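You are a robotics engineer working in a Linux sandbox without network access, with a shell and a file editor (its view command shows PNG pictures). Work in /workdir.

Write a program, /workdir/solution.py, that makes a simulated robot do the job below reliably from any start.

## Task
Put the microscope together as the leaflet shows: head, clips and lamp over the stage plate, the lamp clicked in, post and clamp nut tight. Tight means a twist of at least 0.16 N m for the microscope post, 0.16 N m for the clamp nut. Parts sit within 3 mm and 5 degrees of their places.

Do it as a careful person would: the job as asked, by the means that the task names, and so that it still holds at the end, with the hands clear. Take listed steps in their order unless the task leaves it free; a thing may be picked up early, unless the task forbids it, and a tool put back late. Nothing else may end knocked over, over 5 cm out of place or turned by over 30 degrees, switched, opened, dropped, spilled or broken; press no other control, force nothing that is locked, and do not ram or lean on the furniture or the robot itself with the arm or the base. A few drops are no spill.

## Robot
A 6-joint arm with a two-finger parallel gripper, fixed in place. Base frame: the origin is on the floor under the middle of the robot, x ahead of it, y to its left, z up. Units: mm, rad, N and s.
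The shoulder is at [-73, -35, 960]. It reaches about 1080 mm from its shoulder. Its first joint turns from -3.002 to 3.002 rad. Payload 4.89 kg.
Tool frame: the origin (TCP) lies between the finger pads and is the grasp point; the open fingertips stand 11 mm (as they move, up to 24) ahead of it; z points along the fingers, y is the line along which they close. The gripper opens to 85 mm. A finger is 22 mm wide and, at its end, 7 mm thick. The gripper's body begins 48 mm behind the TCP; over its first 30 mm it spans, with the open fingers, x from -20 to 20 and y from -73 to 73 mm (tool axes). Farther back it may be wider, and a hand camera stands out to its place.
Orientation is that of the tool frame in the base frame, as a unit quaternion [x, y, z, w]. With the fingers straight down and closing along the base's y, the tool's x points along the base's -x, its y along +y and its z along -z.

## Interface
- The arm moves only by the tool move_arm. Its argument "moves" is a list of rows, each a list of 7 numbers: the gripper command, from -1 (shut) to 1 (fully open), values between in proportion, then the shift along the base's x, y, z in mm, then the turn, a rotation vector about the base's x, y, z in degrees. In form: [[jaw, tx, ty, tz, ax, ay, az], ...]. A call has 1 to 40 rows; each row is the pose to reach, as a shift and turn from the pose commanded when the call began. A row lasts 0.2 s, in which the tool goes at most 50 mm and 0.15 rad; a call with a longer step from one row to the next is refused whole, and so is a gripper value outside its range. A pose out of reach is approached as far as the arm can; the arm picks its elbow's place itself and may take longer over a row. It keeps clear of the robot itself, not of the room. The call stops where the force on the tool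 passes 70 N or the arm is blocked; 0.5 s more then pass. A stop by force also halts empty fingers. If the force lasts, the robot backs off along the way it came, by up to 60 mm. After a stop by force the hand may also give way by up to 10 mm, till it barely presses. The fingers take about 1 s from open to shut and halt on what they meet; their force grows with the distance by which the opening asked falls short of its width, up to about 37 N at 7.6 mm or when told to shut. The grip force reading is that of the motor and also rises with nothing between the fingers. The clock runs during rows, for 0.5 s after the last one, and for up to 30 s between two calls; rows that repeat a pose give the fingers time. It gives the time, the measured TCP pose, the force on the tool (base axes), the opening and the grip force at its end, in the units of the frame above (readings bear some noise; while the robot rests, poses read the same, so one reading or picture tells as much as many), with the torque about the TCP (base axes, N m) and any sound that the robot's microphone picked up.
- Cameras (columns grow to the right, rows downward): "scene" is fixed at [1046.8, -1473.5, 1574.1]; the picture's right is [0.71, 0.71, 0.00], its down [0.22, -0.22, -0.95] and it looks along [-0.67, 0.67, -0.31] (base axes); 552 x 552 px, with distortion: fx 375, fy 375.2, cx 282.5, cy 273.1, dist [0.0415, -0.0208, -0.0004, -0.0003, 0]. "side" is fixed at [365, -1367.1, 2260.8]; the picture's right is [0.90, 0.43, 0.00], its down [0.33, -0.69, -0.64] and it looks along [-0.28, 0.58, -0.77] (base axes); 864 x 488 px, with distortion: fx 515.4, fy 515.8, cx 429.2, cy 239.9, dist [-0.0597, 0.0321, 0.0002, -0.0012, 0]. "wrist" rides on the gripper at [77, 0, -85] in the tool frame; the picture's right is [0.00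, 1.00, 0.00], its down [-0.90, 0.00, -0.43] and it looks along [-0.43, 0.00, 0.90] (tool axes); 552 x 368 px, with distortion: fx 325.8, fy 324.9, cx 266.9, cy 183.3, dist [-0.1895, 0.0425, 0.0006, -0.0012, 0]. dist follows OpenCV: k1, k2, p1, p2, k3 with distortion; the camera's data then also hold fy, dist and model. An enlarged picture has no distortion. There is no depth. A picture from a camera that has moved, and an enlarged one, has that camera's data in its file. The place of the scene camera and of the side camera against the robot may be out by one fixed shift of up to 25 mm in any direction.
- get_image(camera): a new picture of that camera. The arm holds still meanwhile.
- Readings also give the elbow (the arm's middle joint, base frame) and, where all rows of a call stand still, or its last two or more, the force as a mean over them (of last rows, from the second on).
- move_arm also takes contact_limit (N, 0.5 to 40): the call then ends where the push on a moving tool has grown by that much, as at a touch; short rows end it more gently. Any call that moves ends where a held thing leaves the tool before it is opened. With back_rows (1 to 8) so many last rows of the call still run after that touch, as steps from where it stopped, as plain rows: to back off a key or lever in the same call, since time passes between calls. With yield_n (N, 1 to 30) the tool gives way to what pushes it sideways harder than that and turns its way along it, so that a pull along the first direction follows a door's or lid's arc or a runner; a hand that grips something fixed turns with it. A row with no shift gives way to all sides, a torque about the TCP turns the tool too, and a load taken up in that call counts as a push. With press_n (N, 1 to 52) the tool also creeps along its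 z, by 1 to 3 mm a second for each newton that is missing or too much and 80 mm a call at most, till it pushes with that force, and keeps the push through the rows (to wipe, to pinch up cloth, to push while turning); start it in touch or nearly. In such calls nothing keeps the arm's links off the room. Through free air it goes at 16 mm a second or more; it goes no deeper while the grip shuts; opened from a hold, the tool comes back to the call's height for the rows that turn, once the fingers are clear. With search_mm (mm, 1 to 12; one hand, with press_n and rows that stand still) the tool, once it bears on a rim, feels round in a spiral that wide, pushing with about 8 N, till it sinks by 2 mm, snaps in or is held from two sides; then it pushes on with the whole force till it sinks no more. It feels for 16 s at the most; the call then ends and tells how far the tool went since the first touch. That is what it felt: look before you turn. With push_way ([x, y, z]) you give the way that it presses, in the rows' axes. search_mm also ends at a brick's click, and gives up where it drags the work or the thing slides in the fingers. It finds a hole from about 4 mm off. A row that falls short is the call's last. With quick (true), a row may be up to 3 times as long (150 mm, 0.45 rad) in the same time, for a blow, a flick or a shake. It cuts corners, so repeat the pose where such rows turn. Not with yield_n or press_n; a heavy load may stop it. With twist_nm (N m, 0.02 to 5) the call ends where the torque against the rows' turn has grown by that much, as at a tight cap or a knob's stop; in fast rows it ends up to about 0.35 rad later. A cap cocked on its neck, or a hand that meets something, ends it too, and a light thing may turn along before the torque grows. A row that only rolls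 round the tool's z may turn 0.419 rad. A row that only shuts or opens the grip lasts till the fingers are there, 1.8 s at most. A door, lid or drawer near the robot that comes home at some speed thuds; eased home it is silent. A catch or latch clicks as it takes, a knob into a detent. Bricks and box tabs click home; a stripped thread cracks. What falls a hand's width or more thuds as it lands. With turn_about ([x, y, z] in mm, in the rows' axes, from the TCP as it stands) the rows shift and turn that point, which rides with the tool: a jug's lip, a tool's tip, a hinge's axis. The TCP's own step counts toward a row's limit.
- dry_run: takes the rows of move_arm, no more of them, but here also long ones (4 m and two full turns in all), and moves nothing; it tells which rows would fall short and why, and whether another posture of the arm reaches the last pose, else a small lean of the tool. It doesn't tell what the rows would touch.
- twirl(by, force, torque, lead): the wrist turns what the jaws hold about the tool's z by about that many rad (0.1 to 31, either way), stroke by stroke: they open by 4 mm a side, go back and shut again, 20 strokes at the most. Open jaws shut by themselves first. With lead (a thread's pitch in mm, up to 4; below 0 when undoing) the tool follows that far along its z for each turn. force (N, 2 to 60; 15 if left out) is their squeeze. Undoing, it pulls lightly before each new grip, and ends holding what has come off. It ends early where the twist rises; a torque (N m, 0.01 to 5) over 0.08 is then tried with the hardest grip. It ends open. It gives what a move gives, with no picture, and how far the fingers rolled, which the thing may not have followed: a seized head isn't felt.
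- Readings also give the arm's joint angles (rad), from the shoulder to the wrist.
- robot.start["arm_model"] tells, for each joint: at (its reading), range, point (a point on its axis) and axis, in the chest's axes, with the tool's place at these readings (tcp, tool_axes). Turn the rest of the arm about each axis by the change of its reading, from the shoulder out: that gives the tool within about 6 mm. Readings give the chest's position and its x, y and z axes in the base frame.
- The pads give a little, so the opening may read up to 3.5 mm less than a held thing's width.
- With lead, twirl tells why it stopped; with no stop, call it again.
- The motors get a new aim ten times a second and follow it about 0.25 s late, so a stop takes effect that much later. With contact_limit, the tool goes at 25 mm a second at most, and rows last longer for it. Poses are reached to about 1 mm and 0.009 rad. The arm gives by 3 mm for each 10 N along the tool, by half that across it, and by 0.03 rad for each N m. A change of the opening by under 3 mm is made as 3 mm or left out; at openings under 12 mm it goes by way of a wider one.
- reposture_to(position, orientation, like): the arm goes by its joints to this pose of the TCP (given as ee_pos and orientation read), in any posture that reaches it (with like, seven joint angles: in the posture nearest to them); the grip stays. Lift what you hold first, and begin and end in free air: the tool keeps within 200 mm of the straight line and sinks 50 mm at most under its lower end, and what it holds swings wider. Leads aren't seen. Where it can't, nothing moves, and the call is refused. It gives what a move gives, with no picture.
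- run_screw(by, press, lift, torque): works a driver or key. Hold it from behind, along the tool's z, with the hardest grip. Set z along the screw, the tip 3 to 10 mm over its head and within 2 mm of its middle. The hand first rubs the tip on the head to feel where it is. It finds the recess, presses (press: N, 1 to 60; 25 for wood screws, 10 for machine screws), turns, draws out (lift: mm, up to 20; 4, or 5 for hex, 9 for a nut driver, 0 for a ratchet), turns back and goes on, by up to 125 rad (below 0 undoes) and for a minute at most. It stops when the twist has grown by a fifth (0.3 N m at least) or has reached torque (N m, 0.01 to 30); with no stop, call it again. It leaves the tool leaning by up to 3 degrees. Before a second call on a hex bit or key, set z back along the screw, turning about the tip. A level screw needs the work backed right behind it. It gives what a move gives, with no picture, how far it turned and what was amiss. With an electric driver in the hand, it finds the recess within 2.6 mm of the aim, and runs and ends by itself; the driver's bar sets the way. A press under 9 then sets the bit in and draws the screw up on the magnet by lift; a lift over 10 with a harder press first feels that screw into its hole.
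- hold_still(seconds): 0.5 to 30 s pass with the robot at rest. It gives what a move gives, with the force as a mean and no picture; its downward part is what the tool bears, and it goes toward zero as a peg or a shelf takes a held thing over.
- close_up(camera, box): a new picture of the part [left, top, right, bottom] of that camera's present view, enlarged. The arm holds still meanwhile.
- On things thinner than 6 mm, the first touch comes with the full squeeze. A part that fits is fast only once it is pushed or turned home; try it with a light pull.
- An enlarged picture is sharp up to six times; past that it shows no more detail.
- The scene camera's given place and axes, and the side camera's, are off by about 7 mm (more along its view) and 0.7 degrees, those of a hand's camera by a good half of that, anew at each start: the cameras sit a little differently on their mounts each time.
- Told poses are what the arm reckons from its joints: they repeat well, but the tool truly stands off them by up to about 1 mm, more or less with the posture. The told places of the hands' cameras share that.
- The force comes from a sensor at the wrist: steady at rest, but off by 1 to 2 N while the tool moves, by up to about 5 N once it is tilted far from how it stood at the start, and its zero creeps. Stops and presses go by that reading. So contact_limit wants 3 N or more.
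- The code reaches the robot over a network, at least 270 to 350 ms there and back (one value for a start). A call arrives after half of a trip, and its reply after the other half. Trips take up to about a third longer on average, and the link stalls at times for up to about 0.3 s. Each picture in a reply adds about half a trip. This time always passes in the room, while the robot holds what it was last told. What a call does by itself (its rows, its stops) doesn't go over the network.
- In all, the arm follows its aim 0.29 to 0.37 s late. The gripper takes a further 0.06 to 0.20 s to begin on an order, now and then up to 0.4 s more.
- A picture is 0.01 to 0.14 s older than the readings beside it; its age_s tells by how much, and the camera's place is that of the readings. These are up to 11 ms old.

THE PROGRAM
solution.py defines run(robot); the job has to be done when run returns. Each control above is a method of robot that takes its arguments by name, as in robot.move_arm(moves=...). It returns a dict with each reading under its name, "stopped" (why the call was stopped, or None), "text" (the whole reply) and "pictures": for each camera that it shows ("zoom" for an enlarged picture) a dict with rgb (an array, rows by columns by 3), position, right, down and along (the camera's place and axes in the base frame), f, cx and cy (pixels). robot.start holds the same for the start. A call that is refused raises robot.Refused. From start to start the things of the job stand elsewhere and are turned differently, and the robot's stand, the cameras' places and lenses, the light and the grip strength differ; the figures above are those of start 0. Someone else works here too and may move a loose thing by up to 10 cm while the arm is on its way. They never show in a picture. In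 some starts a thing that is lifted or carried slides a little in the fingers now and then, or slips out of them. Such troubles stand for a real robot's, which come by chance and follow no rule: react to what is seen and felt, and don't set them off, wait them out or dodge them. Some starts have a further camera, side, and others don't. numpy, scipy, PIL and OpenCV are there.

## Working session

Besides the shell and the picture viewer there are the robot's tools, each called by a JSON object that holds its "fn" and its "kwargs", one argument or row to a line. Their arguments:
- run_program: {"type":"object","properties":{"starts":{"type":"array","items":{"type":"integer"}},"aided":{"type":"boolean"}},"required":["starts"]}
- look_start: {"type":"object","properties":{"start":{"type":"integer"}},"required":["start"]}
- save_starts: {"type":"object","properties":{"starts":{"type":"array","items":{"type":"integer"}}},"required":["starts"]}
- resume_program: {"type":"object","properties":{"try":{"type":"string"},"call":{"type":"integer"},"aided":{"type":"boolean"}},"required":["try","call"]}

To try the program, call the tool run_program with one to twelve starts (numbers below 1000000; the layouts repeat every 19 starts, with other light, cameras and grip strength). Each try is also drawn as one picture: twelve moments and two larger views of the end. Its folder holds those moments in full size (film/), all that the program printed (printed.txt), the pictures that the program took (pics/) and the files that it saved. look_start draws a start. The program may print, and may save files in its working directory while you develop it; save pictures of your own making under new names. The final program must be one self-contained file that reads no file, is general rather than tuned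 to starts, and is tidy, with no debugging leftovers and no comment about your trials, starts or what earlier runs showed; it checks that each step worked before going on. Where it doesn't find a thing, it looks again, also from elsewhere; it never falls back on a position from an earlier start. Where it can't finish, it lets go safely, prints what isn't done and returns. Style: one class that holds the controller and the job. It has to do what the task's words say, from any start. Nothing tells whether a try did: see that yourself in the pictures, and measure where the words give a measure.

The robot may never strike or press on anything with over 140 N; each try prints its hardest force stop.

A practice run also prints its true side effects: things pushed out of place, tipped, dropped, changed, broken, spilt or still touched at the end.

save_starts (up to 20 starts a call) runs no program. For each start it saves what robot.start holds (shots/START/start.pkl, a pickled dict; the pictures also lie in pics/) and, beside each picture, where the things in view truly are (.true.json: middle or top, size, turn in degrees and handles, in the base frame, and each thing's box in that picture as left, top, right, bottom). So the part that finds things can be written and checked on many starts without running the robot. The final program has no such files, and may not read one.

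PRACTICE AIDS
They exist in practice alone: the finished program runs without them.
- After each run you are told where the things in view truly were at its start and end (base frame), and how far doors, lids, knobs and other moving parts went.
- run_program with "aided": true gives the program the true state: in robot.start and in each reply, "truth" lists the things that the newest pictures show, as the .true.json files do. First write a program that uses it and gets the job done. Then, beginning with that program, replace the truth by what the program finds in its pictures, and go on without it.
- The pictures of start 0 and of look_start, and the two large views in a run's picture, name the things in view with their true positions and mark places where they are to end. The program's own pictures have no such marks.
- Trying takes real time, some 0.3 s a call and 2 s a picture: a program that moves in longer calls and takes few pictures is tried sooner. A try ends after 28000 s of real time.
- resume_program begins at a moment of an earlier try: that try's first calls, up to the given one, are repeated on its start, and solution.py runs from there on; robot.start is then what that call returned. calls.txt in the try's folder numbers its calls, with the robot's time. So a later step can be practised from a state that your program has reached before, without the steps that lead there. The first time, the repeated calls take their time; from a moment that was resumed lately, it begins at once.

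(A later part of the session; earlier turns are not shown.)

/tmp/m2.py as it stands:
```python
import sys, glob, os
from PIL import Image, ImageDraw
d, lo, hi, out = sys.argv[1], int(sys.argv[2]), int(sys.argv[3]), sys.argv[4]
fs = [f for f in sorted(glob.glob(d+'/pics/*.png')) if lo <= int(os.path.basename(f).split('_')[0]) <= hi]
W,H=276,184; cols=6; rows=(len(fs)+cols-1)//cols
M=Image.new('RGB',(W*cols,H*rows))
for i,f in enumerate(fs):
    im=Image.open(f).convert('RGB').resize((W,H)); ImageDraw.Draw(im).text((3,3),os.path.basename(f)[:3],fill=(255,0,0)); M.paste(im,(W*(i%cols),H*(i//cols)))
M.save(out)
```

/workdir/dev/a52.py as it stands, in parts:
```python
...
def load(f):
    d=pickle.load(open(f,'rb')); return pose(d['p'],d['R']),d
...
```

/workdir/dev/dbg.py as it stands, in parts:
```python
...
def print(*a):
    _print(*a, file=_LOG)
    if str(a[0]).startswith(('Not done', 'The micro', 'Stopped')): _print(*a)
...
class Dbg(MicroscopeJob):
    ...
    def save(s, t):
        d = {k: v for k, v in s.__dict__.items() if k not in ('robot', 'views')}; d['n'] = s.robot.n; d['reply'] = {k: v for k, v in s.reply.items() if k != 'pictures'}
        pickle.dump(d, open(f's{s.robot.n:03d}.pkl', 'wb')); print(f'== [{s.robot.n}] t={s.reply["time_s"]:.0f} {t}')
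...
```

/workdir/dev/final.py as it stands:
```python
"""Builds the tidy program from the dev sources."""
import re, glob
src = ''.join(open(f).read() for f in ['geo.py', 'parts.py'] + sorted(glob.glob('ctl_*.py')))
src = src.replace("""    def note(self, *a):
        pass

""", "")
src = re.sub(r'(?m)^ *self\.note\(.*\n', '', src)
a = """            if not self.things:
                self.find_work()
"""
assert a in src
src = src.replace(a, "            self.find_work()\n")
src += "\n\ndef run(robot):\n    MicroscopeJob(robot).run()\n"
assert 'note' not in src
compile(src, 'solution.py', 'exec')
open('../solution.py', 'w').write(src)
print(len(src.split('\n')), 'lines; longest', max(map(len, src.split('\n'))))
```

{"fn": "resume_program", "kwargs": {
  "try": "061_start255",
  "call": 294
}}

```text
start 255: the program ran to its end; ended at 1875 s after 330 calls; force stops 0; side effects: none; picture: runs/065_start255/film.png
truly, at the start (base frame, mm): round stage plate middle [231.0, 720.0, 754.0], turned -43.0 degrees; stage clip middle [149.0, 667.0, 758.0], turned -43.0 degrees; stage clip middle [183.0, 636.0, 758.0], turned -43.0 degrees; stop ring middle [141.0, 717.0, 750.0], turned 132.0 degrees; focus arm middle [83.0, 804.0, 764.0], turned -43.0 degrees; microscope head middle [501.0, 344.0, 797.0], turned 65.0 degrees; eyepiece middle [382.0, 427.0, 766.0], turned -41.0 degrees; eyepiece middle [414.0, 391.0, 766.0], turned 132.0 degrees; spot lamp middle [450.0, 445.0, 752.0], turned 149.0 degrees; microscope post middle [180.0, 782.0, 811.0], turned -43.0 degrees; clamp nut middle [92.0, 690.0, 753.0], turned -43.0 degrees; microscope foot middle [322.0, 590.0, 759.0], turned -45.0 degrees; blue parts tray middle [482.0, 414.0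, 748.0], turned -41.0 degrees; microscope leaflet middle [447.0, 824.0, 873.0], turned -51.0 degrees; blue parts tray middle [138.0, 746.0, 748.0], turned -43.0 degrees
truly, at the end (base frame, mm): round stage plate middle [304.0, 573.0, 762.0], turned -76.0 degrees; stage clip middle [303.0, 602.0, 763.0], turned -45.0 degrees; stage clip middle [333.0, 572.0, 763.0], turned -45.0 degrees; stop ring middle [363.0, 631.0, 842.0], turned 93.0 degrees; focus arm middle [329.0, 598.0, 868.0], turned -45.0 degrees; microscope head middle [304.0, 573.0, 889.0], turned -45.0 degrees; eyepiece middle [314.0, 543.0, 937.0], turned -31.0 degrees; eyepiece middle [274.0, 583.0, 937.0], turned -172.0 degrees; spot lamp middle [358.0, 574.0, 788.0], turned -44.0 degrees; microscope post middle [363.0, 631.0, 833.0], turned -57.0 degrees; clamp nut middle [363.0, 631.0, 897.0], turned -166.0 degrees; microscope leaflet middle [447.0, 824.0, 873.0], turned -51.0 degrees; microscope foot middle [322.0, 591.0, 759.0], turned -45.0 degrees; blue parts tray middle [138.0, 746.0, 748.0], turned -43.0 degrees; blue parts tray middle [482.0, 414.0, 748.0], turned -41.0 degrees
The microscope is assembled.
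```

```bash
cd /workdir/runs/065_start255; grep -v "twist\|search" log.txt | cut -c1-150 | head -24; cd /workdir/dev; python3 final.py; mkdir -p bak12; cp geo.py parts.py ctl_*.py ../solution.py bak12/; diff bak11/solution.py ../solution.py
```

```text
== [294] t=769 arm
[298] foot foot 0.88 [ 0.4 -0.2 -0. ] [0.  0.  0.1] at [321.7 590.8 759.2] tilt 0
[308] measure arm 0.23 GOAL [-0.1  1.5  3. ] [4.6 0.8 6.3]
[324] measure arm 0.21 [ 0.2 -0.2 -1. ] [-0.6 -1.3  0.8] at [480.4 659.6 771.8] tilt 91
[340] measure arm 0.20 [-0.6 21.8 -9.1] [ 0.1 -5.7 -1.4] at [459.6 676.  775.6] tilt 86
[362] measure arm 0.25 [-2.6 27.2  2. ] [ 0.  -2.7  3.7] at [382.9 768.1 772. ] tilt 91
[410] caught arm 0.68  at [332.2 590.7 878.1] tilt 30
[414] measure arm 0.67 [ 0.  -0.2 -0.3] [-0.1  0.1 -0.1] at [332.2 590.7 877.8] tilt 30
[414] plan arm goal cost 5.1 lean (30 0) w 67 held 11.5 play 6 6
[417] before arm 0.71 [-0.  -0.1  0.4] [ 0.  -0.2  0.3] at [332.2 590.4 878.1] tilt 30
[418] down arm 0.00 [-0.4  0.4 -0.5] [ 0. -0.  0.] F=[ 1.2  0.5 -1.2]
[420] shut arm 0.72 [-0.4  0.  -0. ] [-0.3  0.1 -0.3] w=66.8
[423] grasp arm 0.79 [ 0.2 -0.2 -0.4] [ 0.2 -0.2  0.4] w=66.8
[424] base foot 0.91 [ 1.  -0.9  0. ] [-0.  0.  0.] at [321.7 589.9 759.2] tilt 0
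[425] touch arm 35.12 [-0.2 -0.1 35.1] [ 0.1  0.1 -0.1] F=[ 0.5 -0.3 -1.9]
[426] felt arm -0.51 [ 0.4  0.1 -0.5] [ 0.3  0.1 -0.2] F=[ 1.8 -5.   5.7]
[433] foot foot 0.96 [ 0.8 -1.  -0. ] [-0.  0.  0.] at [321.4 590.  759.2] tilt 0
[437] measure arm 0.68 GOAL [-0.3  0.9 -0.6] [ 1.1  0.1 -0.4]
== [437] t=1279 nut
[441] measure nut 0.82 [-0.7 -0.5 -0.9] [ 0.   0.2 -0.1] at [ 92.3 690.1 753.2] tilt 0
[441] plan nut goal cost 1.5 lean (0 0) w 30 held 12.0 play 6 6
[444] before nut 0.82 [ 0.2 -0.  -0.1] [-0.1  0.1 -8.1] at [ 92.5 690.3 753.1] tilt 0
[445] down nut 0.00 [-0.2 -0.2 -0.3] [ 0.2  0.  -0.1] F=[ 0.2 -0.1 -0.3]
[447] shut nut 0.78 [-0.4  0.1  0. ] [-0.1  0.2  0. ] w=30.0
1833 lines; longest 120
379a380
> CLEAR = 0.3  # the score from which a part counts as recognised from afar
819,820c820,821
<             T, score = self.recognise(name, areas, RESTS[kind_of(name)])
<             if score > 0.3:
---
>             T, score = self.make_out(name, areas)
>             if score > CLEAR:
888c889
<     def recognise(self, name, areas, rests):
---
>     def recognise(self, name, areas, rests, rough=False):
890,891c891
<         kind, rough = kind_of(name), rests is not RESTS[kind_of(name)]
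<         guesses = []
---
>         kind, guesses = kind_of(name), []
909a910,926
>     def make_out(self, name, areas):
>         """Searches areas seen from afar for a part at rest, and again more loosely, as gloss may hide its colours."""
>         rests = RESTS[kind_of(name)]
>         found = self.recognise(name, areas, rests)
>         loosely = self.recognise(name, areas, rests, rough=True) if found[1] <= CLEAR else found
>         return loosely if loosely[1] > CLEAR else found
> 
>     def caught(self, name, views):
>         """The likeliest pose of a part that hangs in its seat, part of the way down or cocked, and the share seen."""
>         leans = [UPRIGHT] + [rot(rot(Z, way) @ X, tilt) for tilt in (15, 30) for way in range(0, 360, 60)]
>         turns = (0,) if kind_of(name) in ROUND else (0, 12, -12)
>         found = [(self.goal(name) @ pose(height * Z, lean @ rot(Z, turn)), 0)
>                  for height, lean, turn in itertools.product(range(4, STEPS[name][2] + 5, 8), leans, turns)]
>         for count, reaches in ((None, (7, 5, 3, 2, 1.2)), (30, (5, 4, 3, 2, 1.2)), (10, (3, 2, 1.2, 0.7, 0.4, 0.3))):
>             found = sorted((self.refine(name, T, views, reaches) for T, _ in found[:count]), key=lambda way: -way[1])
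>         return found[0]
> 
964a982,985
>     def off_plate(self, clip):
>         """Whether a clip's leaf has swung off the plate, so that it has to be lifted back over the plate's rim."""
>         return np.linalg.norm((self.cloud(clip) - self.middle('plate'))[:, :2], axis=1).min() > 27.6
> 
999,1000c1020,1021
<             for rests in (RESTS[kind], any_rests(kind)):
<                 consider(self.recognise(name, self.areas_at(views[2:], self.middle(name), 64), rests)[0])
---
>             for rests, rough in ((RESTS[kind], False), (any_rests(kind), True)):
>                 consider(self.recognise(name, self.areas_at(views[2:], self.middle(name), 64), rests, rough)[0])
1025a1047,1056
>     def found_caught(self, name):
>         """Whether a missing part has fallen onto its seat and hangs there."""
>         self.things[name] = self.goal(name) @ pose(STEPS[name][2] / 2 * Z)
>         try:
>             views = self.look(np.vstack([self.cloud(name) + shift * Z for shift in (-20, 20)]), 3, 240, [name])
>         finally:
>             del self.things[name]
>         T, support = self.caught(name, views)
>         return support > 0.5 and self.found_at(name, T)
> 
1037,1040c1068,1071
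<         if name != 'plate' and base in self.fitted | {'foot'}:
<             goal = self.goal(name)
<             if np.linalg.norm(near - goal[:3, 3]) < RADII[kind] + depth + 30 and self.found_at(name, goal):
<                 return
---
>         by_seat = (name != 'plate' and name in self.last_seen and base in self.fitted | {'foot'}
>                    and np.linalg.norm(near - self.goal(name)[:3, 3]) < RADII[kind] + depth + 30)
>         if by_seat and self.found_at(name, self.goal(name)):
>             return
1048c1079
<             T, score = self.recognise(name, self.areas_at(views, centre, 280), RESTS[kind])
---
>             T, score = self.make_out(name, self.areas_at(views, centre, 280))
1052c1083,1084
<         raise Trouble('it cannot be found', weight=3)
---
>         if not (by_seat and self.found_caught(name)):
>             raise Trouble('it cannot be found', weight=3)
1292c1324
<         lean[(up[..., 2] > -0.4) | (np.abs(up[..., 1]) > 0.45)] = np.inf
---
>         lean[(up[..., 2] > -0.4) | (np.abs(up[..., 1]) > 0.55)] = np.inf
1559a1592,1594
>         if kind_of(name) == 'clip' and self.off_plate(name):
>             for stop in (self.tool, end):
>                 self.move(pose(3 * Z) @ stop, step=1, turn=0.03)
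1671,1672c1706,1708
<             self.brush(wanted)
<             return wanted
---
>             if self.corrections[wanted] < 3 or not self.off_plate(wanted):
>                 self.brush(wanted)
>                 return wanted
1706c1742
<         """Sets what is still held down where it was taken from, or failing that below the hand."""
---
>         """Sets what is still held down on its lay-by or where it was taken from, or failing that below the hand."""
1709c1745
<                 self.travel(pose(35 * Z) @ move['take'] @ inv(self.grasp))
---
>                 self.travel(pose(35 * Z) @ move['put' if move['aim'] == 'floor' else 'take'] @ inv(self.grasp))
```

{"fn": "run_program", "kwargs": {
  "starts": [258,259,260,261,262,263,264,265,266,267,268,269]
}}

```text
start 258: the program ran to its end; ended at 1459 s after 537 calls; force stops 0; side effects: none; picture: runs/066_start258/film.png
truly, at the start (base frame, mm): round stage plate middle [159.0, 788.0, 754.0], turned -45.0 degrees; stop ring middle [78.0, 808.0, 750.0], turned -128.0 degrees; focus arm middle [14.0, 877.0, 764.0], turned -45.0 degrees; microscope head middle [473.0, 476.0, 797.0], turned -48.0 degrees; eyepiece middle [314.0, 521.0, 766.0], turned -48.0 degrees; eyepiece middle [381.0, 418.0, 766.0], turned -66.0 degrees; spot lamp middle [363.0, 525.0, 752.0], turned -147.0 degrees; microscope post middle [110.0, 852.0, 811.0], turned -45.0 degrees; clamp nut middle [39.0, 773.0, 753.0], turned -69.0 degrees; blue parts tray middle [411.0, 495.0, 748.0], turned -48.0 degrees; microscope foot middle [251.0, 661.0, 759.0], turned -45.0 degrees
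truly, at the end (base frame, mm): round stage plate middle [233.0, 644.0, 762.0], turned -69.0 degrees; stage clip middle [262.0, 643.0, 763.0], turned -45.0 degrees; stage clip middle [233.0, 673.0, 763.0], turned -45.0 degrees; stop ring middle [292.0, 702.0, 842.0], turned -163.0 degrees; focus arm middle [259.0, 669.0, 868.0], turned -45.0 degrees; microscope head middle [233.0, 644.0, 889.0], turned -46.0 degrees; eyepiece middle [203.0, 654.0, 937.0], turned -64.0 degrees; eyepiece middle [243.0, 614.0, 937.0], turned -66.0 degrees; spot lamp middle [287.0, 645.0, 788.0], turned -45.0 degrees; microscope post middle [292.0, 702.0, 833.0], turned -74.0 degrees; clamp nut middle [292.0, 702.0, 897.0], turned 136.0 degrees; microscope foot middle [251.0, 661.0, 759.0], turned -45.0 degrees; microscope leaflet middle [434.0, 885.0, 873.0], turned -50.0 degrees; blue parts tray middle [67.0, 817.0, 748.0], turned -45.0 degrees; blue parts tray middle [411.0, 495.0, 748.0], turned -48.0 degrees
The microscope is assembled.

start 259: the program ran to its end; ended at 1351 s after 470 calls; force stops 0; side effects: none; picture: runs/066_start259/film.png
truly, at the start (base frame, mm): round stage plate middle [159.0, 718.0, 754.0], turned -45.0 degrees; stage clip middle [76.0, 668.0, 758.0], turned -45.0 degrees; stage clip middle [109.0, 635.0, 758.0], turned -45.0 degrees; stop ring middle [60.0, 732.0, 750.0], turned -45.0 degrees; focus arm middle [14.0, 806.0, 764.0], turned -45.0 degrees; microscope head middle [434.0, 334.0, 797.0], turned -95.0 degrees; eyepiece middle [307.0, 384.0, 766.0], turned -31.0 degrees; eyepiece middle [381.0, 433.0, 766.0], turned -146.0 degrees; spot lamp middle [515.0, 416.0, 752.0], turned 54.0 degrees; microscope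 post middle [110.0, 781.0, 811.0], turned -45.0 degrees; clamp nut middle [20.0, 692.0, 753.0], turned -45.0 degrees; blue parts tray middle [67.0, 746.0, 748.0], turned -45.0 degrees; microscope foot middle [251.0, 590.0, 759.0], turned -45.0 degrees
truly, at the end (base frame, mm): round stage plate middle [234.0, 573.0, 762.0], turned -53.0 degrees; stage clip middle [233.0, 602.0, 763.0], turned -45.0 degrees; stage clip middle [263.0, 573.0, 763.0], turned -45.0 degrees; stop ring middle [292.0, 632.0, 842.0], turned -62.0 degrees; focus arm middle [259.0, 599.0, 868.0], turned -45.0 degrees; microscope head middle [233.0, 573.0, 889.0], turned -45.0 degrees; eyepiece middle [204.0, 583.0, 937.0], turned -18.0 degrees; eyepiece middle [243.0, 543.0, 937.0], turned -134.0 degrees; spot lamp middle [288.0, 575.0, 788.0], turned -45.0 degrees; microscope post middle [292.0, 632.0, 833.0], turned -43.0 degrees; clamp nut middle [292.0, 632.0, 897.0], turned -154.0 degrees; microscope foot middle [251.0, 591.0, 759.0], turned -45.0 degrees; microscope leaflet middle [475.0, 764.0, 873.0], turned -44.0 degrees; blue parts tray middle [67.0, 746.0, 748.0], turned -45.0 degrees; blue parts tray middle [408.0, 387.0, 748.0], turned -31.0 degrees
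The microscope is assembled.

start 260: the program ran to its end; ended at 1398 s after 488 calls; force stops 0; side effects: none; picture: runs/066_start260/film.png
truly, at the start (base frame, mm): round stage plate middle [207.0, 697.0, 754.0], turned -43.0 degrees; stop ring middle [107.0, 707.0, 750.0], turned -43.0 degrees; focus arm middle [58.0, 779.0, 764.0], turned -43.0 degrees; microscope head middle [465.0, 290.0, 797.0], turned 13.0 degrees; eyepiece middle [373.0, 422.0, 766.0], turned -58.0 degrees; eyepiece middle [433.0, 379.0, 766.0], turned 76.0 degrees; spot lamp middle [440.0, 445.0, 752.0], turned -149.0 degrees; microscope post middle [155.0, 758.0, 811.0], turned -43.0 degrees; clamp nut middle [69.0, 665.0, 753.0], turned -43.0 degrees; blue parts tray middle [465.0, 379.0, 748.0], turned -58.0 degrees; microscope foot middle [286.0, 555.0, 759.0], turned -45.0 degrees; microscope leaflet middle [497.0, 717.0, 873.0], turned -47.0 degrees
truly, at the end (base frame, mm): round stage plate middle [269.0, 538.0, 762.0], turned -63.0 degrees; stage clip middle [268.0, 567.0, 763.0], turned -46.0 degrees; stage clip middle [297.0, 537.0, 763.0], turned -46.0 degrees; stop ring middle [327.0, 596.0, 842.0], turned -69.0 degrees; focus arm middle [294.0, 563.0, 868.0], turned -45.0 degrees; microscope head middle [269.0, 537.0, 889.0], turned -45.0 degrees; eyepiece middle [239.0, 547.0, 937.0], turned -54.0 degrees; eyepiece middle [279.0, 507.0, 937.0], turned 97.0 degrees; spot lamp middle [322.0, 539.0, 788.0], turned -46.0 degrees; microscope post middle [328.0, 596.0, 833.0], turned -67.0 degrees; clamp nut middle [328.0, 596.0, 897.0], turned 171.0 degrees; microscope foot middle [286.0, 556.0, 759.0], turned -45.0 degrees; microscope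 leaflet middle [497.0, 717.0, 873.0], turned -47.0 degrees; blue parts tray middle [114.0, 722.0, 748.0], turned -42.0 degrees; blue parts tray middle [465.0, 379.0, 748.0], turned -58.0 degrees
clip 2: it does not go into its place
The microscope is assembled.

start 261: the program ran to its end; ended at 1194 s after 435 calls; force stops 0; side effects: none; picture: runs/066_start261/film.png
truly, at the start (base frame, mm): round stage plate middle [230.0, 788.0, 754.0], turned -45.0 degrees; stage clip middle [147.0, 738.0, 758.0], turned -45.0 degrees; stage clip middle [180.0, 706.0, 758.0], turned -45.0 degrees; stop ring middle [131.0, 803.0, 750.0], turned -45.0 degrees; focus arm middle [85.0, 877.0, 764.0], turned -45.0 degrees; microscope head middle [513.0, 513.0, 797.0], turned -143.0 degrees; eyepiece middle [373.0, 490.0, 766.0], turned -47.0 degrees; eyepiece middle [430.0, 468.0, 766.0], turned 81.0 degrees; spot lamp middle [486.0, 374.0, 752.0], turned 155.0 degrees; microscope post middle [180.0, 852.0, 811.0], turned -45.0 degrees; clamp nut middle [91.0, 762.0, 753.0], turned -45.0 degrees; microscope foot middle [322.0, 661.0, 759.0], turned -45.0 degrees; blue parts tray middle [471.0, 465.0, 748.0], turned -47.0 degrees; blue parts tray middle [138.0, 817.0, 748.0], turned -45.0 degrees
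truly, at the end (base frame, mm): round stage plate middle [304.0, 644.0, 762.0], turned -64.0 degrees; stage clip middle [303.0, 672.0, 763.0], turned -45.0 degrees; stage clip middle [333.0, 643.0, 763.0], turned -46.0 degrees; stop ring middle [362.0, 702.0, 842.0], turned -82.0 degrees; focus arm middle [329.0, 669.0, 868.0], turned -45.0 degrees; microscope head middle [304.0, 643.0, 889.0], turned -45.0 degrees; eyepiece middle [274.0, 653.0, 937.0], turned -35.0 degrees; eyepiece middle [314.0, 613.0, 937.0], turned 95.0 degrees; spot lamp middle [358.0, 645.0, 788.0], turned -44.0 degrees; microscope post middle [363.0, 702.0, 833.0], turned -46.0 degrees; clamp nut middle [363.0, 702.0, 897.0], turned -169.0 degrees; microscope foot middle [322.0, 661.0, 759.0], turned -45.0 degrees; microscope leaflet middle [497.0, 861.0, 873.0], turned -31.0 degrees; blue parts tray middle [138.0, 817.0, 748.0], turned -45.0 degrees; blue parts tray middle [471.0, 465.0, 748.0], turned -47.0 degrees
The microscope is assembled.

start 262: the program ran to its end; ended at 1854 s after 649 calls; force stops 0; side effects: none; picture: runs/066_start262/film.png
truly, at the start (base frame, mm): round stage plate middle [159.0, 718.0, 754.0], turned -45.0 degrees; stage clip middle [109.0, 635.0, 758.0], turned -45.0 degrees; stop ring middle [67.0, 747.0, 750.0], turned 75.0 degrees; focus arm middle [14.0, 806.0, 764.0], turned -45.0 degrees; microscope head middle [486.0, 395.0, 797.0], turned -50.0 degrees; eyepiece middle [328.0, 446.0, 766.0], turned -50.0 degrees; eyepiece middle [417.0, 333.0, 766.0], turned 82.0 degrees; spot lamp middle [355.0, 386.0, 752.0], turned -175.0 degrees; microscope post middle [110.0, 781.0, 811.0], turned -45.0 degrees; clamp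 nut middle [20.0, 692.0, 753.0], turned -45.0 degrees; blue parts tray middle [425.0, 416.0, 748.0], turned -50.0 degrees; microscope foot middle [251.0, 590.0, 759.0], turned -45.0 degrees; microscope leaflet middle [481.0, 774.0, 873.0], turned -34.0 degrees
truly, at the end (base frame, mm): round stage plate middle [233.0, 573.0, 762.0], turned -62.0 degrees; stage clip middle [262.0, 573.0, 763.0], turned -45.0 degrees; stage clip middle [233.0, 602.0, 763.0], turned -45.0 degrees; stop ring middle [292.0, 632.0, 842.0], turned 50.0 degrees; focus arm middle [259.0, 598.0, 868.0], turned -44.0 degrees; microscope head middle [234.0, 572.0, 889.0], turned -44.0 degrees; eyepiece middle [204.0, 581.0, 937.0], turned -36.0 degrees; eyepiece middle [244.0, 542.0, 937.0], turned 105.0 degrees; spot lamp middle [287.0, 575.0, 788.0], turned -45.0 degrees; microscope post middle [292.0, 632.0, 833.0], turned -65.0 degrees; clamp nut middle [292.0, 631.0, 897.0], turned -174.0 degrees; microscope foot middle [251.0, 591.0, 759.0], turned -45.0 degrees; microscope leaflet middle [481.0, 774.0, 873.0], turned -34.0 degrees; blue parts tray middle [68.0, 744.0, 748.0], turned -45.0 degrees; blue parts tray middle [425.0, 416.0, 748.0], turned -50.0 degrees
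clip 2: it has been moved
The microscope is assembled.

start 263: the program ran to its end; ended at 1340 s after 473 calls; force stops 0; side effects: none; picture: runs/066_start263/film.png
truly, at the start (base frame, mm): round stage plate middle [620.0, 495.0, 754.0], turned -90.0 degrees; stage clip middle [534.0, 518.0, 758.0], turned -73.0 degrees; stage clip middle [526.0, 472.0, 758.0], turned -90.0 degrees; stop ring middle [560.0, 575.0, 750.0], turned -90.0 degrees; focus arm middle [580.0, 660.0, 764.0], turned -90.0 degrees; microscope head middle [599.0, 42.0, 797.0], turned -100.0 degrees; eyepiece middle [535.0, 195.0, 766.0], turned -100.0 degrees; eyepiece middle [505.0, 41.0, 766.0], turned -12.0 degrees; spot lamp middle [647.0, 107.0, 753.0], turned -106.0 degrees; microscope post middle [630.0, 575.0, 811.0], turned -90.0 degrees; clamp nut middle [503.0, 575.0, 753.0], turned -90.0 degrees; blue parts tray middle [575.0, 102.0, 748.0], turned -100.0 degrees
truly, at the end (base frame, mm): round stage plate middle [570.0, 340.0, 762.0], turned -112.0 degrees; stage clip middle [590.0, 319.0, 763.0], turned -90.0 degrees; stage clip middle [590.0, 361.0, 763.0], turned -91.0 degrees; stop ring middle [653.0, 340.0, 842.0], turned -122.0 degrees; focus arm middle [606.0, 339.0, 868.0], turned -90.0 degrees; microscope head middle [570.0, 339.0, 889.0], turned -89.0 degrees; eyepiece middle [555.0, 366.0, 937.0], turned -99.0 degrees; eyepiece middle [556.0, 310.0, 937.0], turned -7.0 degrees; spot lamp middle [609.0, 303.0, 788.0], turned -90.0 degrees; microscope post middle [653.0, 340.0, 833.0], turned -107.0 degrees; clamp nut middle [653.0, 340.0, 897.0], turned -3.0 degrees; microscope foot middle [595.0, 340.0, 759.0], turned -90.0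 degrees; microscope leaflet middle [874.0, 288.0, 873.0], turned -108.0 degrees; blue parts tray middle [575.0, 102.0, 748.0], turned -100.0 degrees; blue parts tray middle [575.0, 580.0, 748.0], turned -90.0 degrees
The microscope is assembled.

start 264: the program ran to its end; ended at 1244 s after 438 calls; force stops 0; side effects: none; picture: runs/066_start264/film.png
truly, at the start (base frame, mm): round stage plate middle [200.0, 831.0, 754.0], turned -48.0 degrees; stage clip middle [115.0, 785.0, 758.0], turned -48.0 degrees; stage clip middle [146.0, 751.0, 758.0], turned -48.0 degrees; stop ring middle [102.0, 850.0, 750.0], turned -48.0 degrees; focus arm middle [60.0, 927.0, 764.0], turned -48.0 degrees; microscope head middle [501.0, 493.0, 797.0], turned -32.0 degrees; eyepiece middle [335.0, 492.0, 766.0], turned -32.0 degrees; eyepiece middle [416.0, 502.0, 766.0], turned -141.0 degrees; spot lamp middle [466.0, 431.0, 752.0], turned 79.0 degrees; microscope post middle [154.0, 897.0, 811.0], turned -48.0 degrees; clamp nut middle [60.0, 812.0, 753.0], turned -48.0 degrees; blue parts tray middle [436.0, 493.0, 748.0], turned -32.0 degrees; microscope foot middle [286.0, 696.0, 759.0], turned -45.0 degrees
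truly, at the end (base frame, mm): round stage plate middle [268.0, 679.0, 762.0], turned -62.0 degrees; stage clip middle [268.0, 708.0, 763.0], turned -45.0 degrees; stage clip middle [298.0, 679.0, 763.0], turned -45.0 degrees; stop ring middle [327.0, 737.0, 842.0], turned -79.0 degrees; focus arm middle [294.0, 705.0, 868.0], turned -45.0 degrees; microscope head middle [268.0, 679.0, 889.0], turned -46.0 degrees; eyepiece middle [238.0, 689.0, 937.0], turned -32.0 degrees; eyepiece middle [277.0, 649.0, 937.0], turned -133.0 degrees; spot lamp middle [322.0, 681.0, 788.0], turned -45.0 degrees; microscope post middle [327.0, 738.0, 833.0], turned -68.0 degrees; clamp nut middle [327.0, 738.0, 897.0], turned -166.0 degrees; microscope foot middle [286.0, 697.0, 759.0], turned -45.0 degrees; microscope leaflet middle [446.0, 925.0, 873.0], turned -46.0 degrees; blue parts tray middle [110.0, 864.0, 748.0], turned -48.0 degrees; blue parts tray middle [436.0, 493.0, 748.0], turned -32.0 degrees
The microscope is assembled.

start 265: the program ran to its end; ended at 1236 s after 440 calls; force stops 0; side effects: none; picture: runs/066_start265/film.png
truly, at the start (base frame, mm): round stage plate middle [187.0, 751.0, 754.0], turned -42.0 degrees; stage clip middle [107.0, 697.0, 758.0], turned -42.0 degrees; stage clip middle [141.0, 666.0, 758.0], turned -42.0 degrees; stop ring middle [89.0, 788.0, 750.0], turned -130.0 degrees; focus arm middle [38.0, 832.0, 764.0], turned -42.0 degrees; microscope head middle [450.0, 365.0, 797.0], turned 147.0 degrees; eyepiece middle [320.0, 457.0, 766.0], turned -50.0 degrees; eyepiece middle [336.0, 408.0, 766.0], turned -61.0 degrees; spot lamp middle [440.0, 471.0, 752.0], turned 109.0 degrees; microscope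 post middle [134.0, 813.0, 811.0], turned -42.0 degrees; clamp nut middle [75.0, 737.0, 753.0], turned 131.0 degrees; microscope foot middle [286.0, 626.0, 759.0], turned -45.0 degrees; blue parts tray middle [417.0, 428.0, 748.0], turned -50.0 degrees; blue parts tray middle [94.0, 775.0, 748.0], turned -42.0 degrees
truly, at the end (base frame, mm): round stage plate middle [268.0, 608.0, 762.0], turned -58.0 degrees; stage clip middle [298.0, 608.0, 763.0], turned -45.0 degrees; stage clip middle [268.0, 637.0, 763.0], turned -44.0 degrees; stop ring middle [328.0, 666.0, 842.0], turned -142.0 degrees; focus arm middle [295.0, 633.0, 868.0], turned -44.0 degrees; microscope head middle [269.0, 607.0, 889.0], turned -44.0 degrees; eyepiece middle [280.0, 577.0, 937.0], turned -45.0 degrees; eyepiece middle [240.0, 616.0, 937.0], turned -83.0 degrees; spot lamp middle [323.0, 610.0, 788.0], turned -44.0 degrees; microscope post middle [327.0, 667.0, 833.0], turned -64.0 degrees; clamp nut middle [327.0, 667.0, 897.0], turned -16.0 degrees; microscope foot middle [286.0, 626.0, 759.0], turned -45.0 degrees; microscope leaflet middle [493.0, 830.0, 873.0], turned -31.0 degrees; blue parts tray middle [94.0, 775.0, 748.0], turned -42.0 degrees; blue parts tray middle [417.0, 428.0, 748.0], turned -50.0 degrees
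The microscope is assembled.

start 266: the program ran to its end; ended at 1462 s after 521 calls; force stops 0; side effects: none; picture: runs/066_start266/film.png
truly, at the start (base frame, mm): round stage plate middle [187.0, 823.0, 754.0], turned -47.0 degrees; stage clip middle [103.0, 776.0, 758.0], turned -47.0 degrees; stage clip middle [134.0, 742.0, 758.0], turned -47.0 degrees; stop ring middle [89.0, 841.0, 750.0], turned -47.0 degrees; focus arm middle [46.0, 917.0, 764.0], turned -47.0 degrees; microscope head middle [438.0, 439.0, 797.0], turned -87.0 degrees; eyepiece middle [350.0, 553.0, 766.0], turned -46.0 degrees; eyepiece middle [395.0, 506.0, 766.0], turned -46.0 degrees; spot lamp middle [421.0, 542.0, 752.0], turned -84.0 degrees; microscope post middle [140.0, 888.0, 811.0], turned -47.0 degrees; clamp nut middle [47.0, 802.0, 753.0], turned -47.0 degrees; blue parts tray middle [448.0, 530.0, 748.0], turned -46.0 degrees
truly, at the end (base frame, mm): round stage plate middle [272.0, 678.0, 762.0], turned -87.0 degrees; stage clip middle [270.0, 707.0, 763.0], turned -43.0 degrees; stage clip middle [300.0, 678.0, 763.0], turned -44.0 degrees; stop ring middle [329.0, 738.0, 842.0], turned -69.0 degrees; focus arm middle [297.0, 704.0, 868.0], turned -43.0 degrees; microscope head middle [272.0, 678.0, 889.0], turned -43.0 degrees; eyepiece middle [242.0, 687.0, 937.0], turned -36.0 degrees; eyepiece middle [283.0, 648.0, 937.0], turned -83.0 degrees; spot lamp middle [326.0, 681.0, 788.0], turned -45.0 degrees; microscope post middle [329.0, 738.0, 833.0], turned -43.0 degrees; clamp nut middle [329.0, 738.0, 897.0], turned -174.0 degrees; microscope foot middle [289.0, 696.0, 759.0], turned -44.0 degrees; microscope leaflet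 middle [502.0, 890.0, 873.0], turned -49.0 degrees; blue parts tray middle [96.0, 855.0, 748.0], turned -47.0 degrees; blue parts tray middle [448.0, 530.0, 748.0], turned -46.0 degrees
post: it does not go into its place
The microscope is assembled.

start 267: the program ran to its end; ended at 1236 s after 429 calls; force stops 0; side effects: none; picture: runs/066_start267/film.png
truly, at the start (base frame, mm): round stage plate middle [163.0, 791.0, 754.0], turned -49.0 degrees; stage clip middle [53.0, 727.0, 749.0], turned -11.0 degrees; stage clip middle [106.0, 713.0, 758.0], turned -49.0 degrees; stop ring middle [65.0, 813.0, 750.0], turned -49.0 degrees; focus arm middle [25.0, 890.0, 764.0], turned -49.0 degrees; microscope head middle [479.0, 458.0, 797.0], turned -53.0 degrees; eyepiece middle [324.0, 515.0, 766.0], turned -53.0 degrees; eyepiece middle [393.0, 401.0, 766.0], turned -138.0 degrees; spot lamp middle [446.0, 542.0, 752.0], turned -92.0 degrees; microscope post middle [118.0, 858.0, 811.0], turned -49.0 degrees; clamp nut middle [22.0, 776.0, 753.0], turned -49.0 degrees
truly, at the end (base frame, mm): round stage plate middle [234.0, 643.0, 762.0], turned -54.0 degrees; stage clip middle [262.0, 643.0, 763.0], turned -46.0 degrees; stage clip middle [233.0, 673.0, 763.0], turned -45.0 degrees; stop ring middle [292.0, 702.0, 842.0], turned -84.0 degrees; focus arm middle [259.0, 669.0, 868.0], turned -45.0 degrees; microscope head middle [234.0, 643.0, 889.0], turned -45.0 degrees; eyepiece middle [204.0, 653.0, 937.0], turned -42.0 degrees; eyepiece middle [243.0, 614.0, 937.0], turned -126.0 degrees; spot lamp middle [288.0, 645.0, 788.0], turned -45.0 degrees; microscope post middle [292.0, 702.0, 833.0], turned -79.0 degrees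; clamp nut middle [292.0, 702.0, 897.0], turned -179.0 degrees; microscope foot middle [251.0, 661.0, 759.0], turned -45.0 degrees; blue parts tray middle [419.0, 481.0, 748.0], turned -53.0 degrees; blue parts tray middle [73.0, 827.0, 748.0], turned -49.0 degrees
truly, parts that move: brown mailer front wall turns from 90 (shut) to 0 (open) degrees: 0 at the start, 0 to 0 on the way, 0 at the end; brown mailer right inner wall turns from 90 (shut) to 0 (open) degrees: 0 at the start, 0 to 0 on the way, 0 at the end; brown mailer right outer wall turns from 90 (shut) to 0 (open) degrees: 0 at the start, 0 to 0 on the way, 0 at the end
The microscope is assembled.

start 268: the program ran to its end; ended at 1180 s after 425 calls; force stops 0; side effects: none; picture: runs/066_start268/film.png
truly, at the start (base frame, mm): round stage plate middle [265.0, 682.0, 754.0], turned -45.0 degrees; stage clip middle [182.0, 632.0, 758.0], turned -45.0 degrees; stage clip middle [215.0, 600.0, 758.0], turned -45.0 degrees; stop ring middle [166.0, 696.0, 750.0], turned -45.0 degrees; focus arm middle [120.0, 771.0, 764.0], turned -45.0 degrees; microscope head middle [570.0, 419.0, 797.0], turned -170.0 degrees; eyepiece middle [418.0, 393.0, 766.0], turned -44.0 degrees; eyepiece middle [539.0, 313.0, 766.0], turned 71.0 degrees; spot lamp middle [501.0, 462.0, 783.0], turned -44.0 degrees; microscope post middle [216.0, 746.0, 811.0], turned -45.0 degrees; clamp nut middle [126.0, 656.0, 753.0], turned -45.0 degrees; blue parts tray middle [173.0, 711.0, 748.0], turned -45.0 degrees
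truly, at the end (base frame, mm): round stage plate middle [339.0, 538.0, 762.0], turned -109.0 degrees; stage clip middle [339.0, 567.0, 763.0], turned -45.0 degrees; stage clip middle [368.0, 537.0, 763.0], turned -45.0 degrees; stop ring middle [398.0, 596.0, 842.0], turned -85.0 degrees; focus arm middle [365.0, 563.0, 868.0], turned -45.0 degrees; microscope head middle [339.0, 537.0, 889.0], turned -45.0 degrees; eyepiece middle [309.0, 547.0, 937.0], turned -30.0 degrees; eyepiece middle [348.0, 508.0, 937.0], turned 102.0 degrees; spot lamp middle [393.0, 539.0, 788.0], turned -45.0 degrees; microscope post middle [398.0, 596.0, 833.0], turned -78.0 degrees; clamp nut middle [398.0, 596.0, 897.0], turned -180.0 degrees; microscope foot middle [357.0, 555.0, 759.0], turned -45.0 degrees; microscope leaflet middle [584.0, 747.0, 873.0], turned -48.0 degrees; blue parts tray middle [517.0, 374.0, 748.0], turned -44.0 degrees; blue parts tray middle [173.0, 711.0, 748.0], turned -45.0 degrees
The microscope is assembled.

start 269: the program ran to its end; ended at 1271 s after 444 calls; force stops 0; side effects: none; picture: runs/066_start269/film.png
truly, at the start (base frame, mm): round stage plate middle [269.0, 690.0, 754.0], turned -48.0 degrees; stage clip middle [152.0, 630.0, 752.0], turned -53.0 degrees; stage clip middle [214.0, 611.0, 758.0], turned -48.0 degrees; stop ring middle [171.0, 710.0, 750.0], turned -48.0 degrees; focus arm middle [129.0, 787.0, 764.0], turned -48.0 degrees; microscope head middle [569.0, 359.0, 797.0], turned -52.0 degrees; eyepiece middle [413.0, 414.0, 766.0], turned -52.0 degrees; eyepiece middle [453.0, 363.0, 766.0], turned -52.0 degrees; spot lamp middle [486.0, 437.0, 752.0], turned -114.0 degrees; microscope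 post middle [223.0, 757.0, 811.0], turned -48.0 degrees; clamp nut middle [128.0, 673.0, 753.0], turned -48.0 degrees
truly, at the end (base frame, mm): round stage plate middle [339.0, 537.0, 762.0], turned -58.0 degrees; stage clip middle [368.0, 537.0, 763.0], turned -45.0 degrees; stage clip middle [338.0, 566.0, 763.0], turned -45.0 degrees; stop ring middle [398.0, 596.0, 842.0], turned -63.0 degrees; focus arm middle [365.0, 563.0, 868.0], turned -45.0 degrees; microscope head middle [339.0, 537.0, 889.0], turned -45.0 degrees; eyepiece middle [309.0, 547.0, 937.0], turned -33.0 degrees; eyepiece middle [348.0, 508.0, 937.0], turned -42.0 degrees; spot lamp middle [393.0, 539.0, 788.0], turned -45.0 degrees; microscope post middle [398.0, 596.0, 833.0], turned -62.0 degrees; clamp nut middle [398.0, 596.0, 897.0], turned -157.0 degrees; microscope foot middle [357.0, 555.0, 759.0], turned -45.0 degrees; blue parts tray middle [509.0, 381.0, 748.0], turned -52.0 degrees; microscope leaflet middle [594.0, 736.0, 873.0], turned -54.0 degrees; blue parts tray middle [179.0, 724.0, 748.0], turned -48.0 degrees
The microscope is assembled.
```

```bash
cd /workdir/runs; ls 066_start258/film; python3 - <<'EOF'
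from PIL import Image, ImageDraw
import glob
M=Image.new('RGB',(414*4,276*3))
for i,n in enumerate(range(258,270)):
    f=sorted(glob.glob(f'066_start{n}/pics/*_zoom.png'))
    # widest of the last inspection pictures
    im=Image.open(f[-1]).convert('RGB')
    import json
    c=[x for x in f[-10:] if json.load(open(x[:-4]+'.json'))['f']<600]
    im=Image.open((c or f)[-2 if len(c)>1 else -1]).convert('RGB').resize((414,276)).rotate(180)
    ImageDraw.Draw(im).text((3,3),str(n),fill=(255,0,0)); M.paste(im,(414*(i%4),276*(i//4)))
M.save('/workdir/pics/m1.png')
EOF
```

```text
00_0s.png
01_40s.png
02_101s.png
03_146s.png
04_218s.png
05_304s.png
06_430s.png
07_599s.png
08_872s.png
09_1097s.png
10_1282s.png
11_1459s.png
```

View /workdir/pics/m1.png

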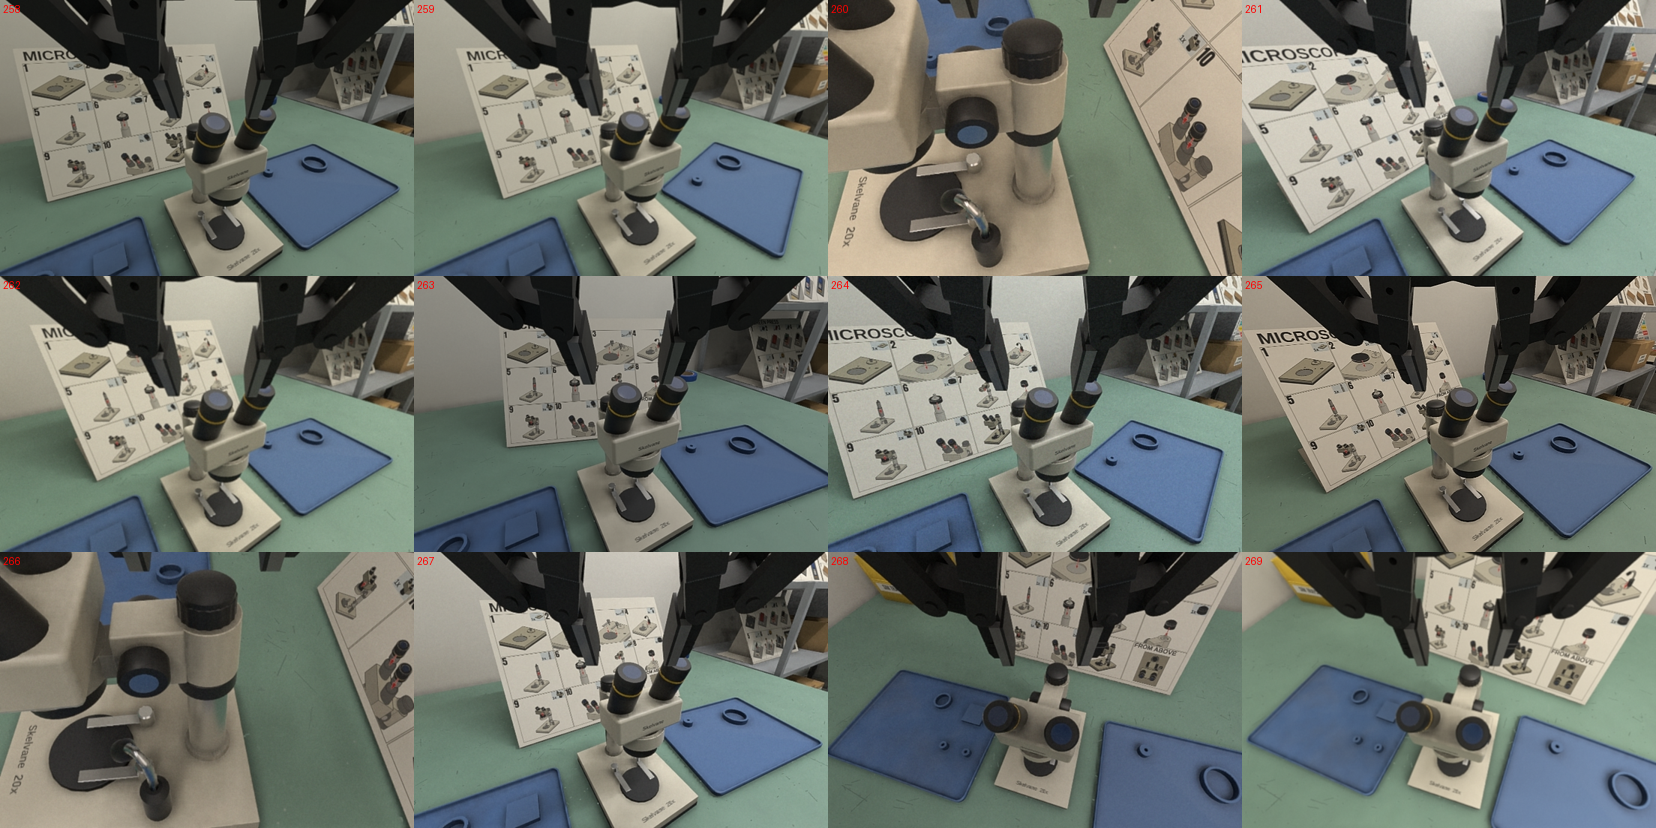

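```bash
cd /workdir/runs; grep -n "twirl" 066_start266/calls.txt | head -3; python3 - <<'EOF'
import glob
for run in ('066_start266',):
    z=[int(f.split('/')[-1][:3]) for f in sorted(glob.glob(f'{run}/pics/*_zoom.png'))]
    c=[l.split() for l in open(f'{run}/calls.txt')]
    cu=[int(l[0]) for l in c if l[-1]=='close_up']
    tw=[int(l[0]) for l in c if l[-1]=='twirl'][0]
    k=[a for a,b in zip(z,cu) if b<tw]
    print(k[-36],k[-1])
    import os; os.system(f'python3 /tmp/m2.py {run} {k[-30]} {k[-1]} /workdir/pics/m2.png')
EOF
```

```text
231:231 601.9 s twirl
232:232 647.7 s twirl
349:349 958.7 s twirl
158 268
```

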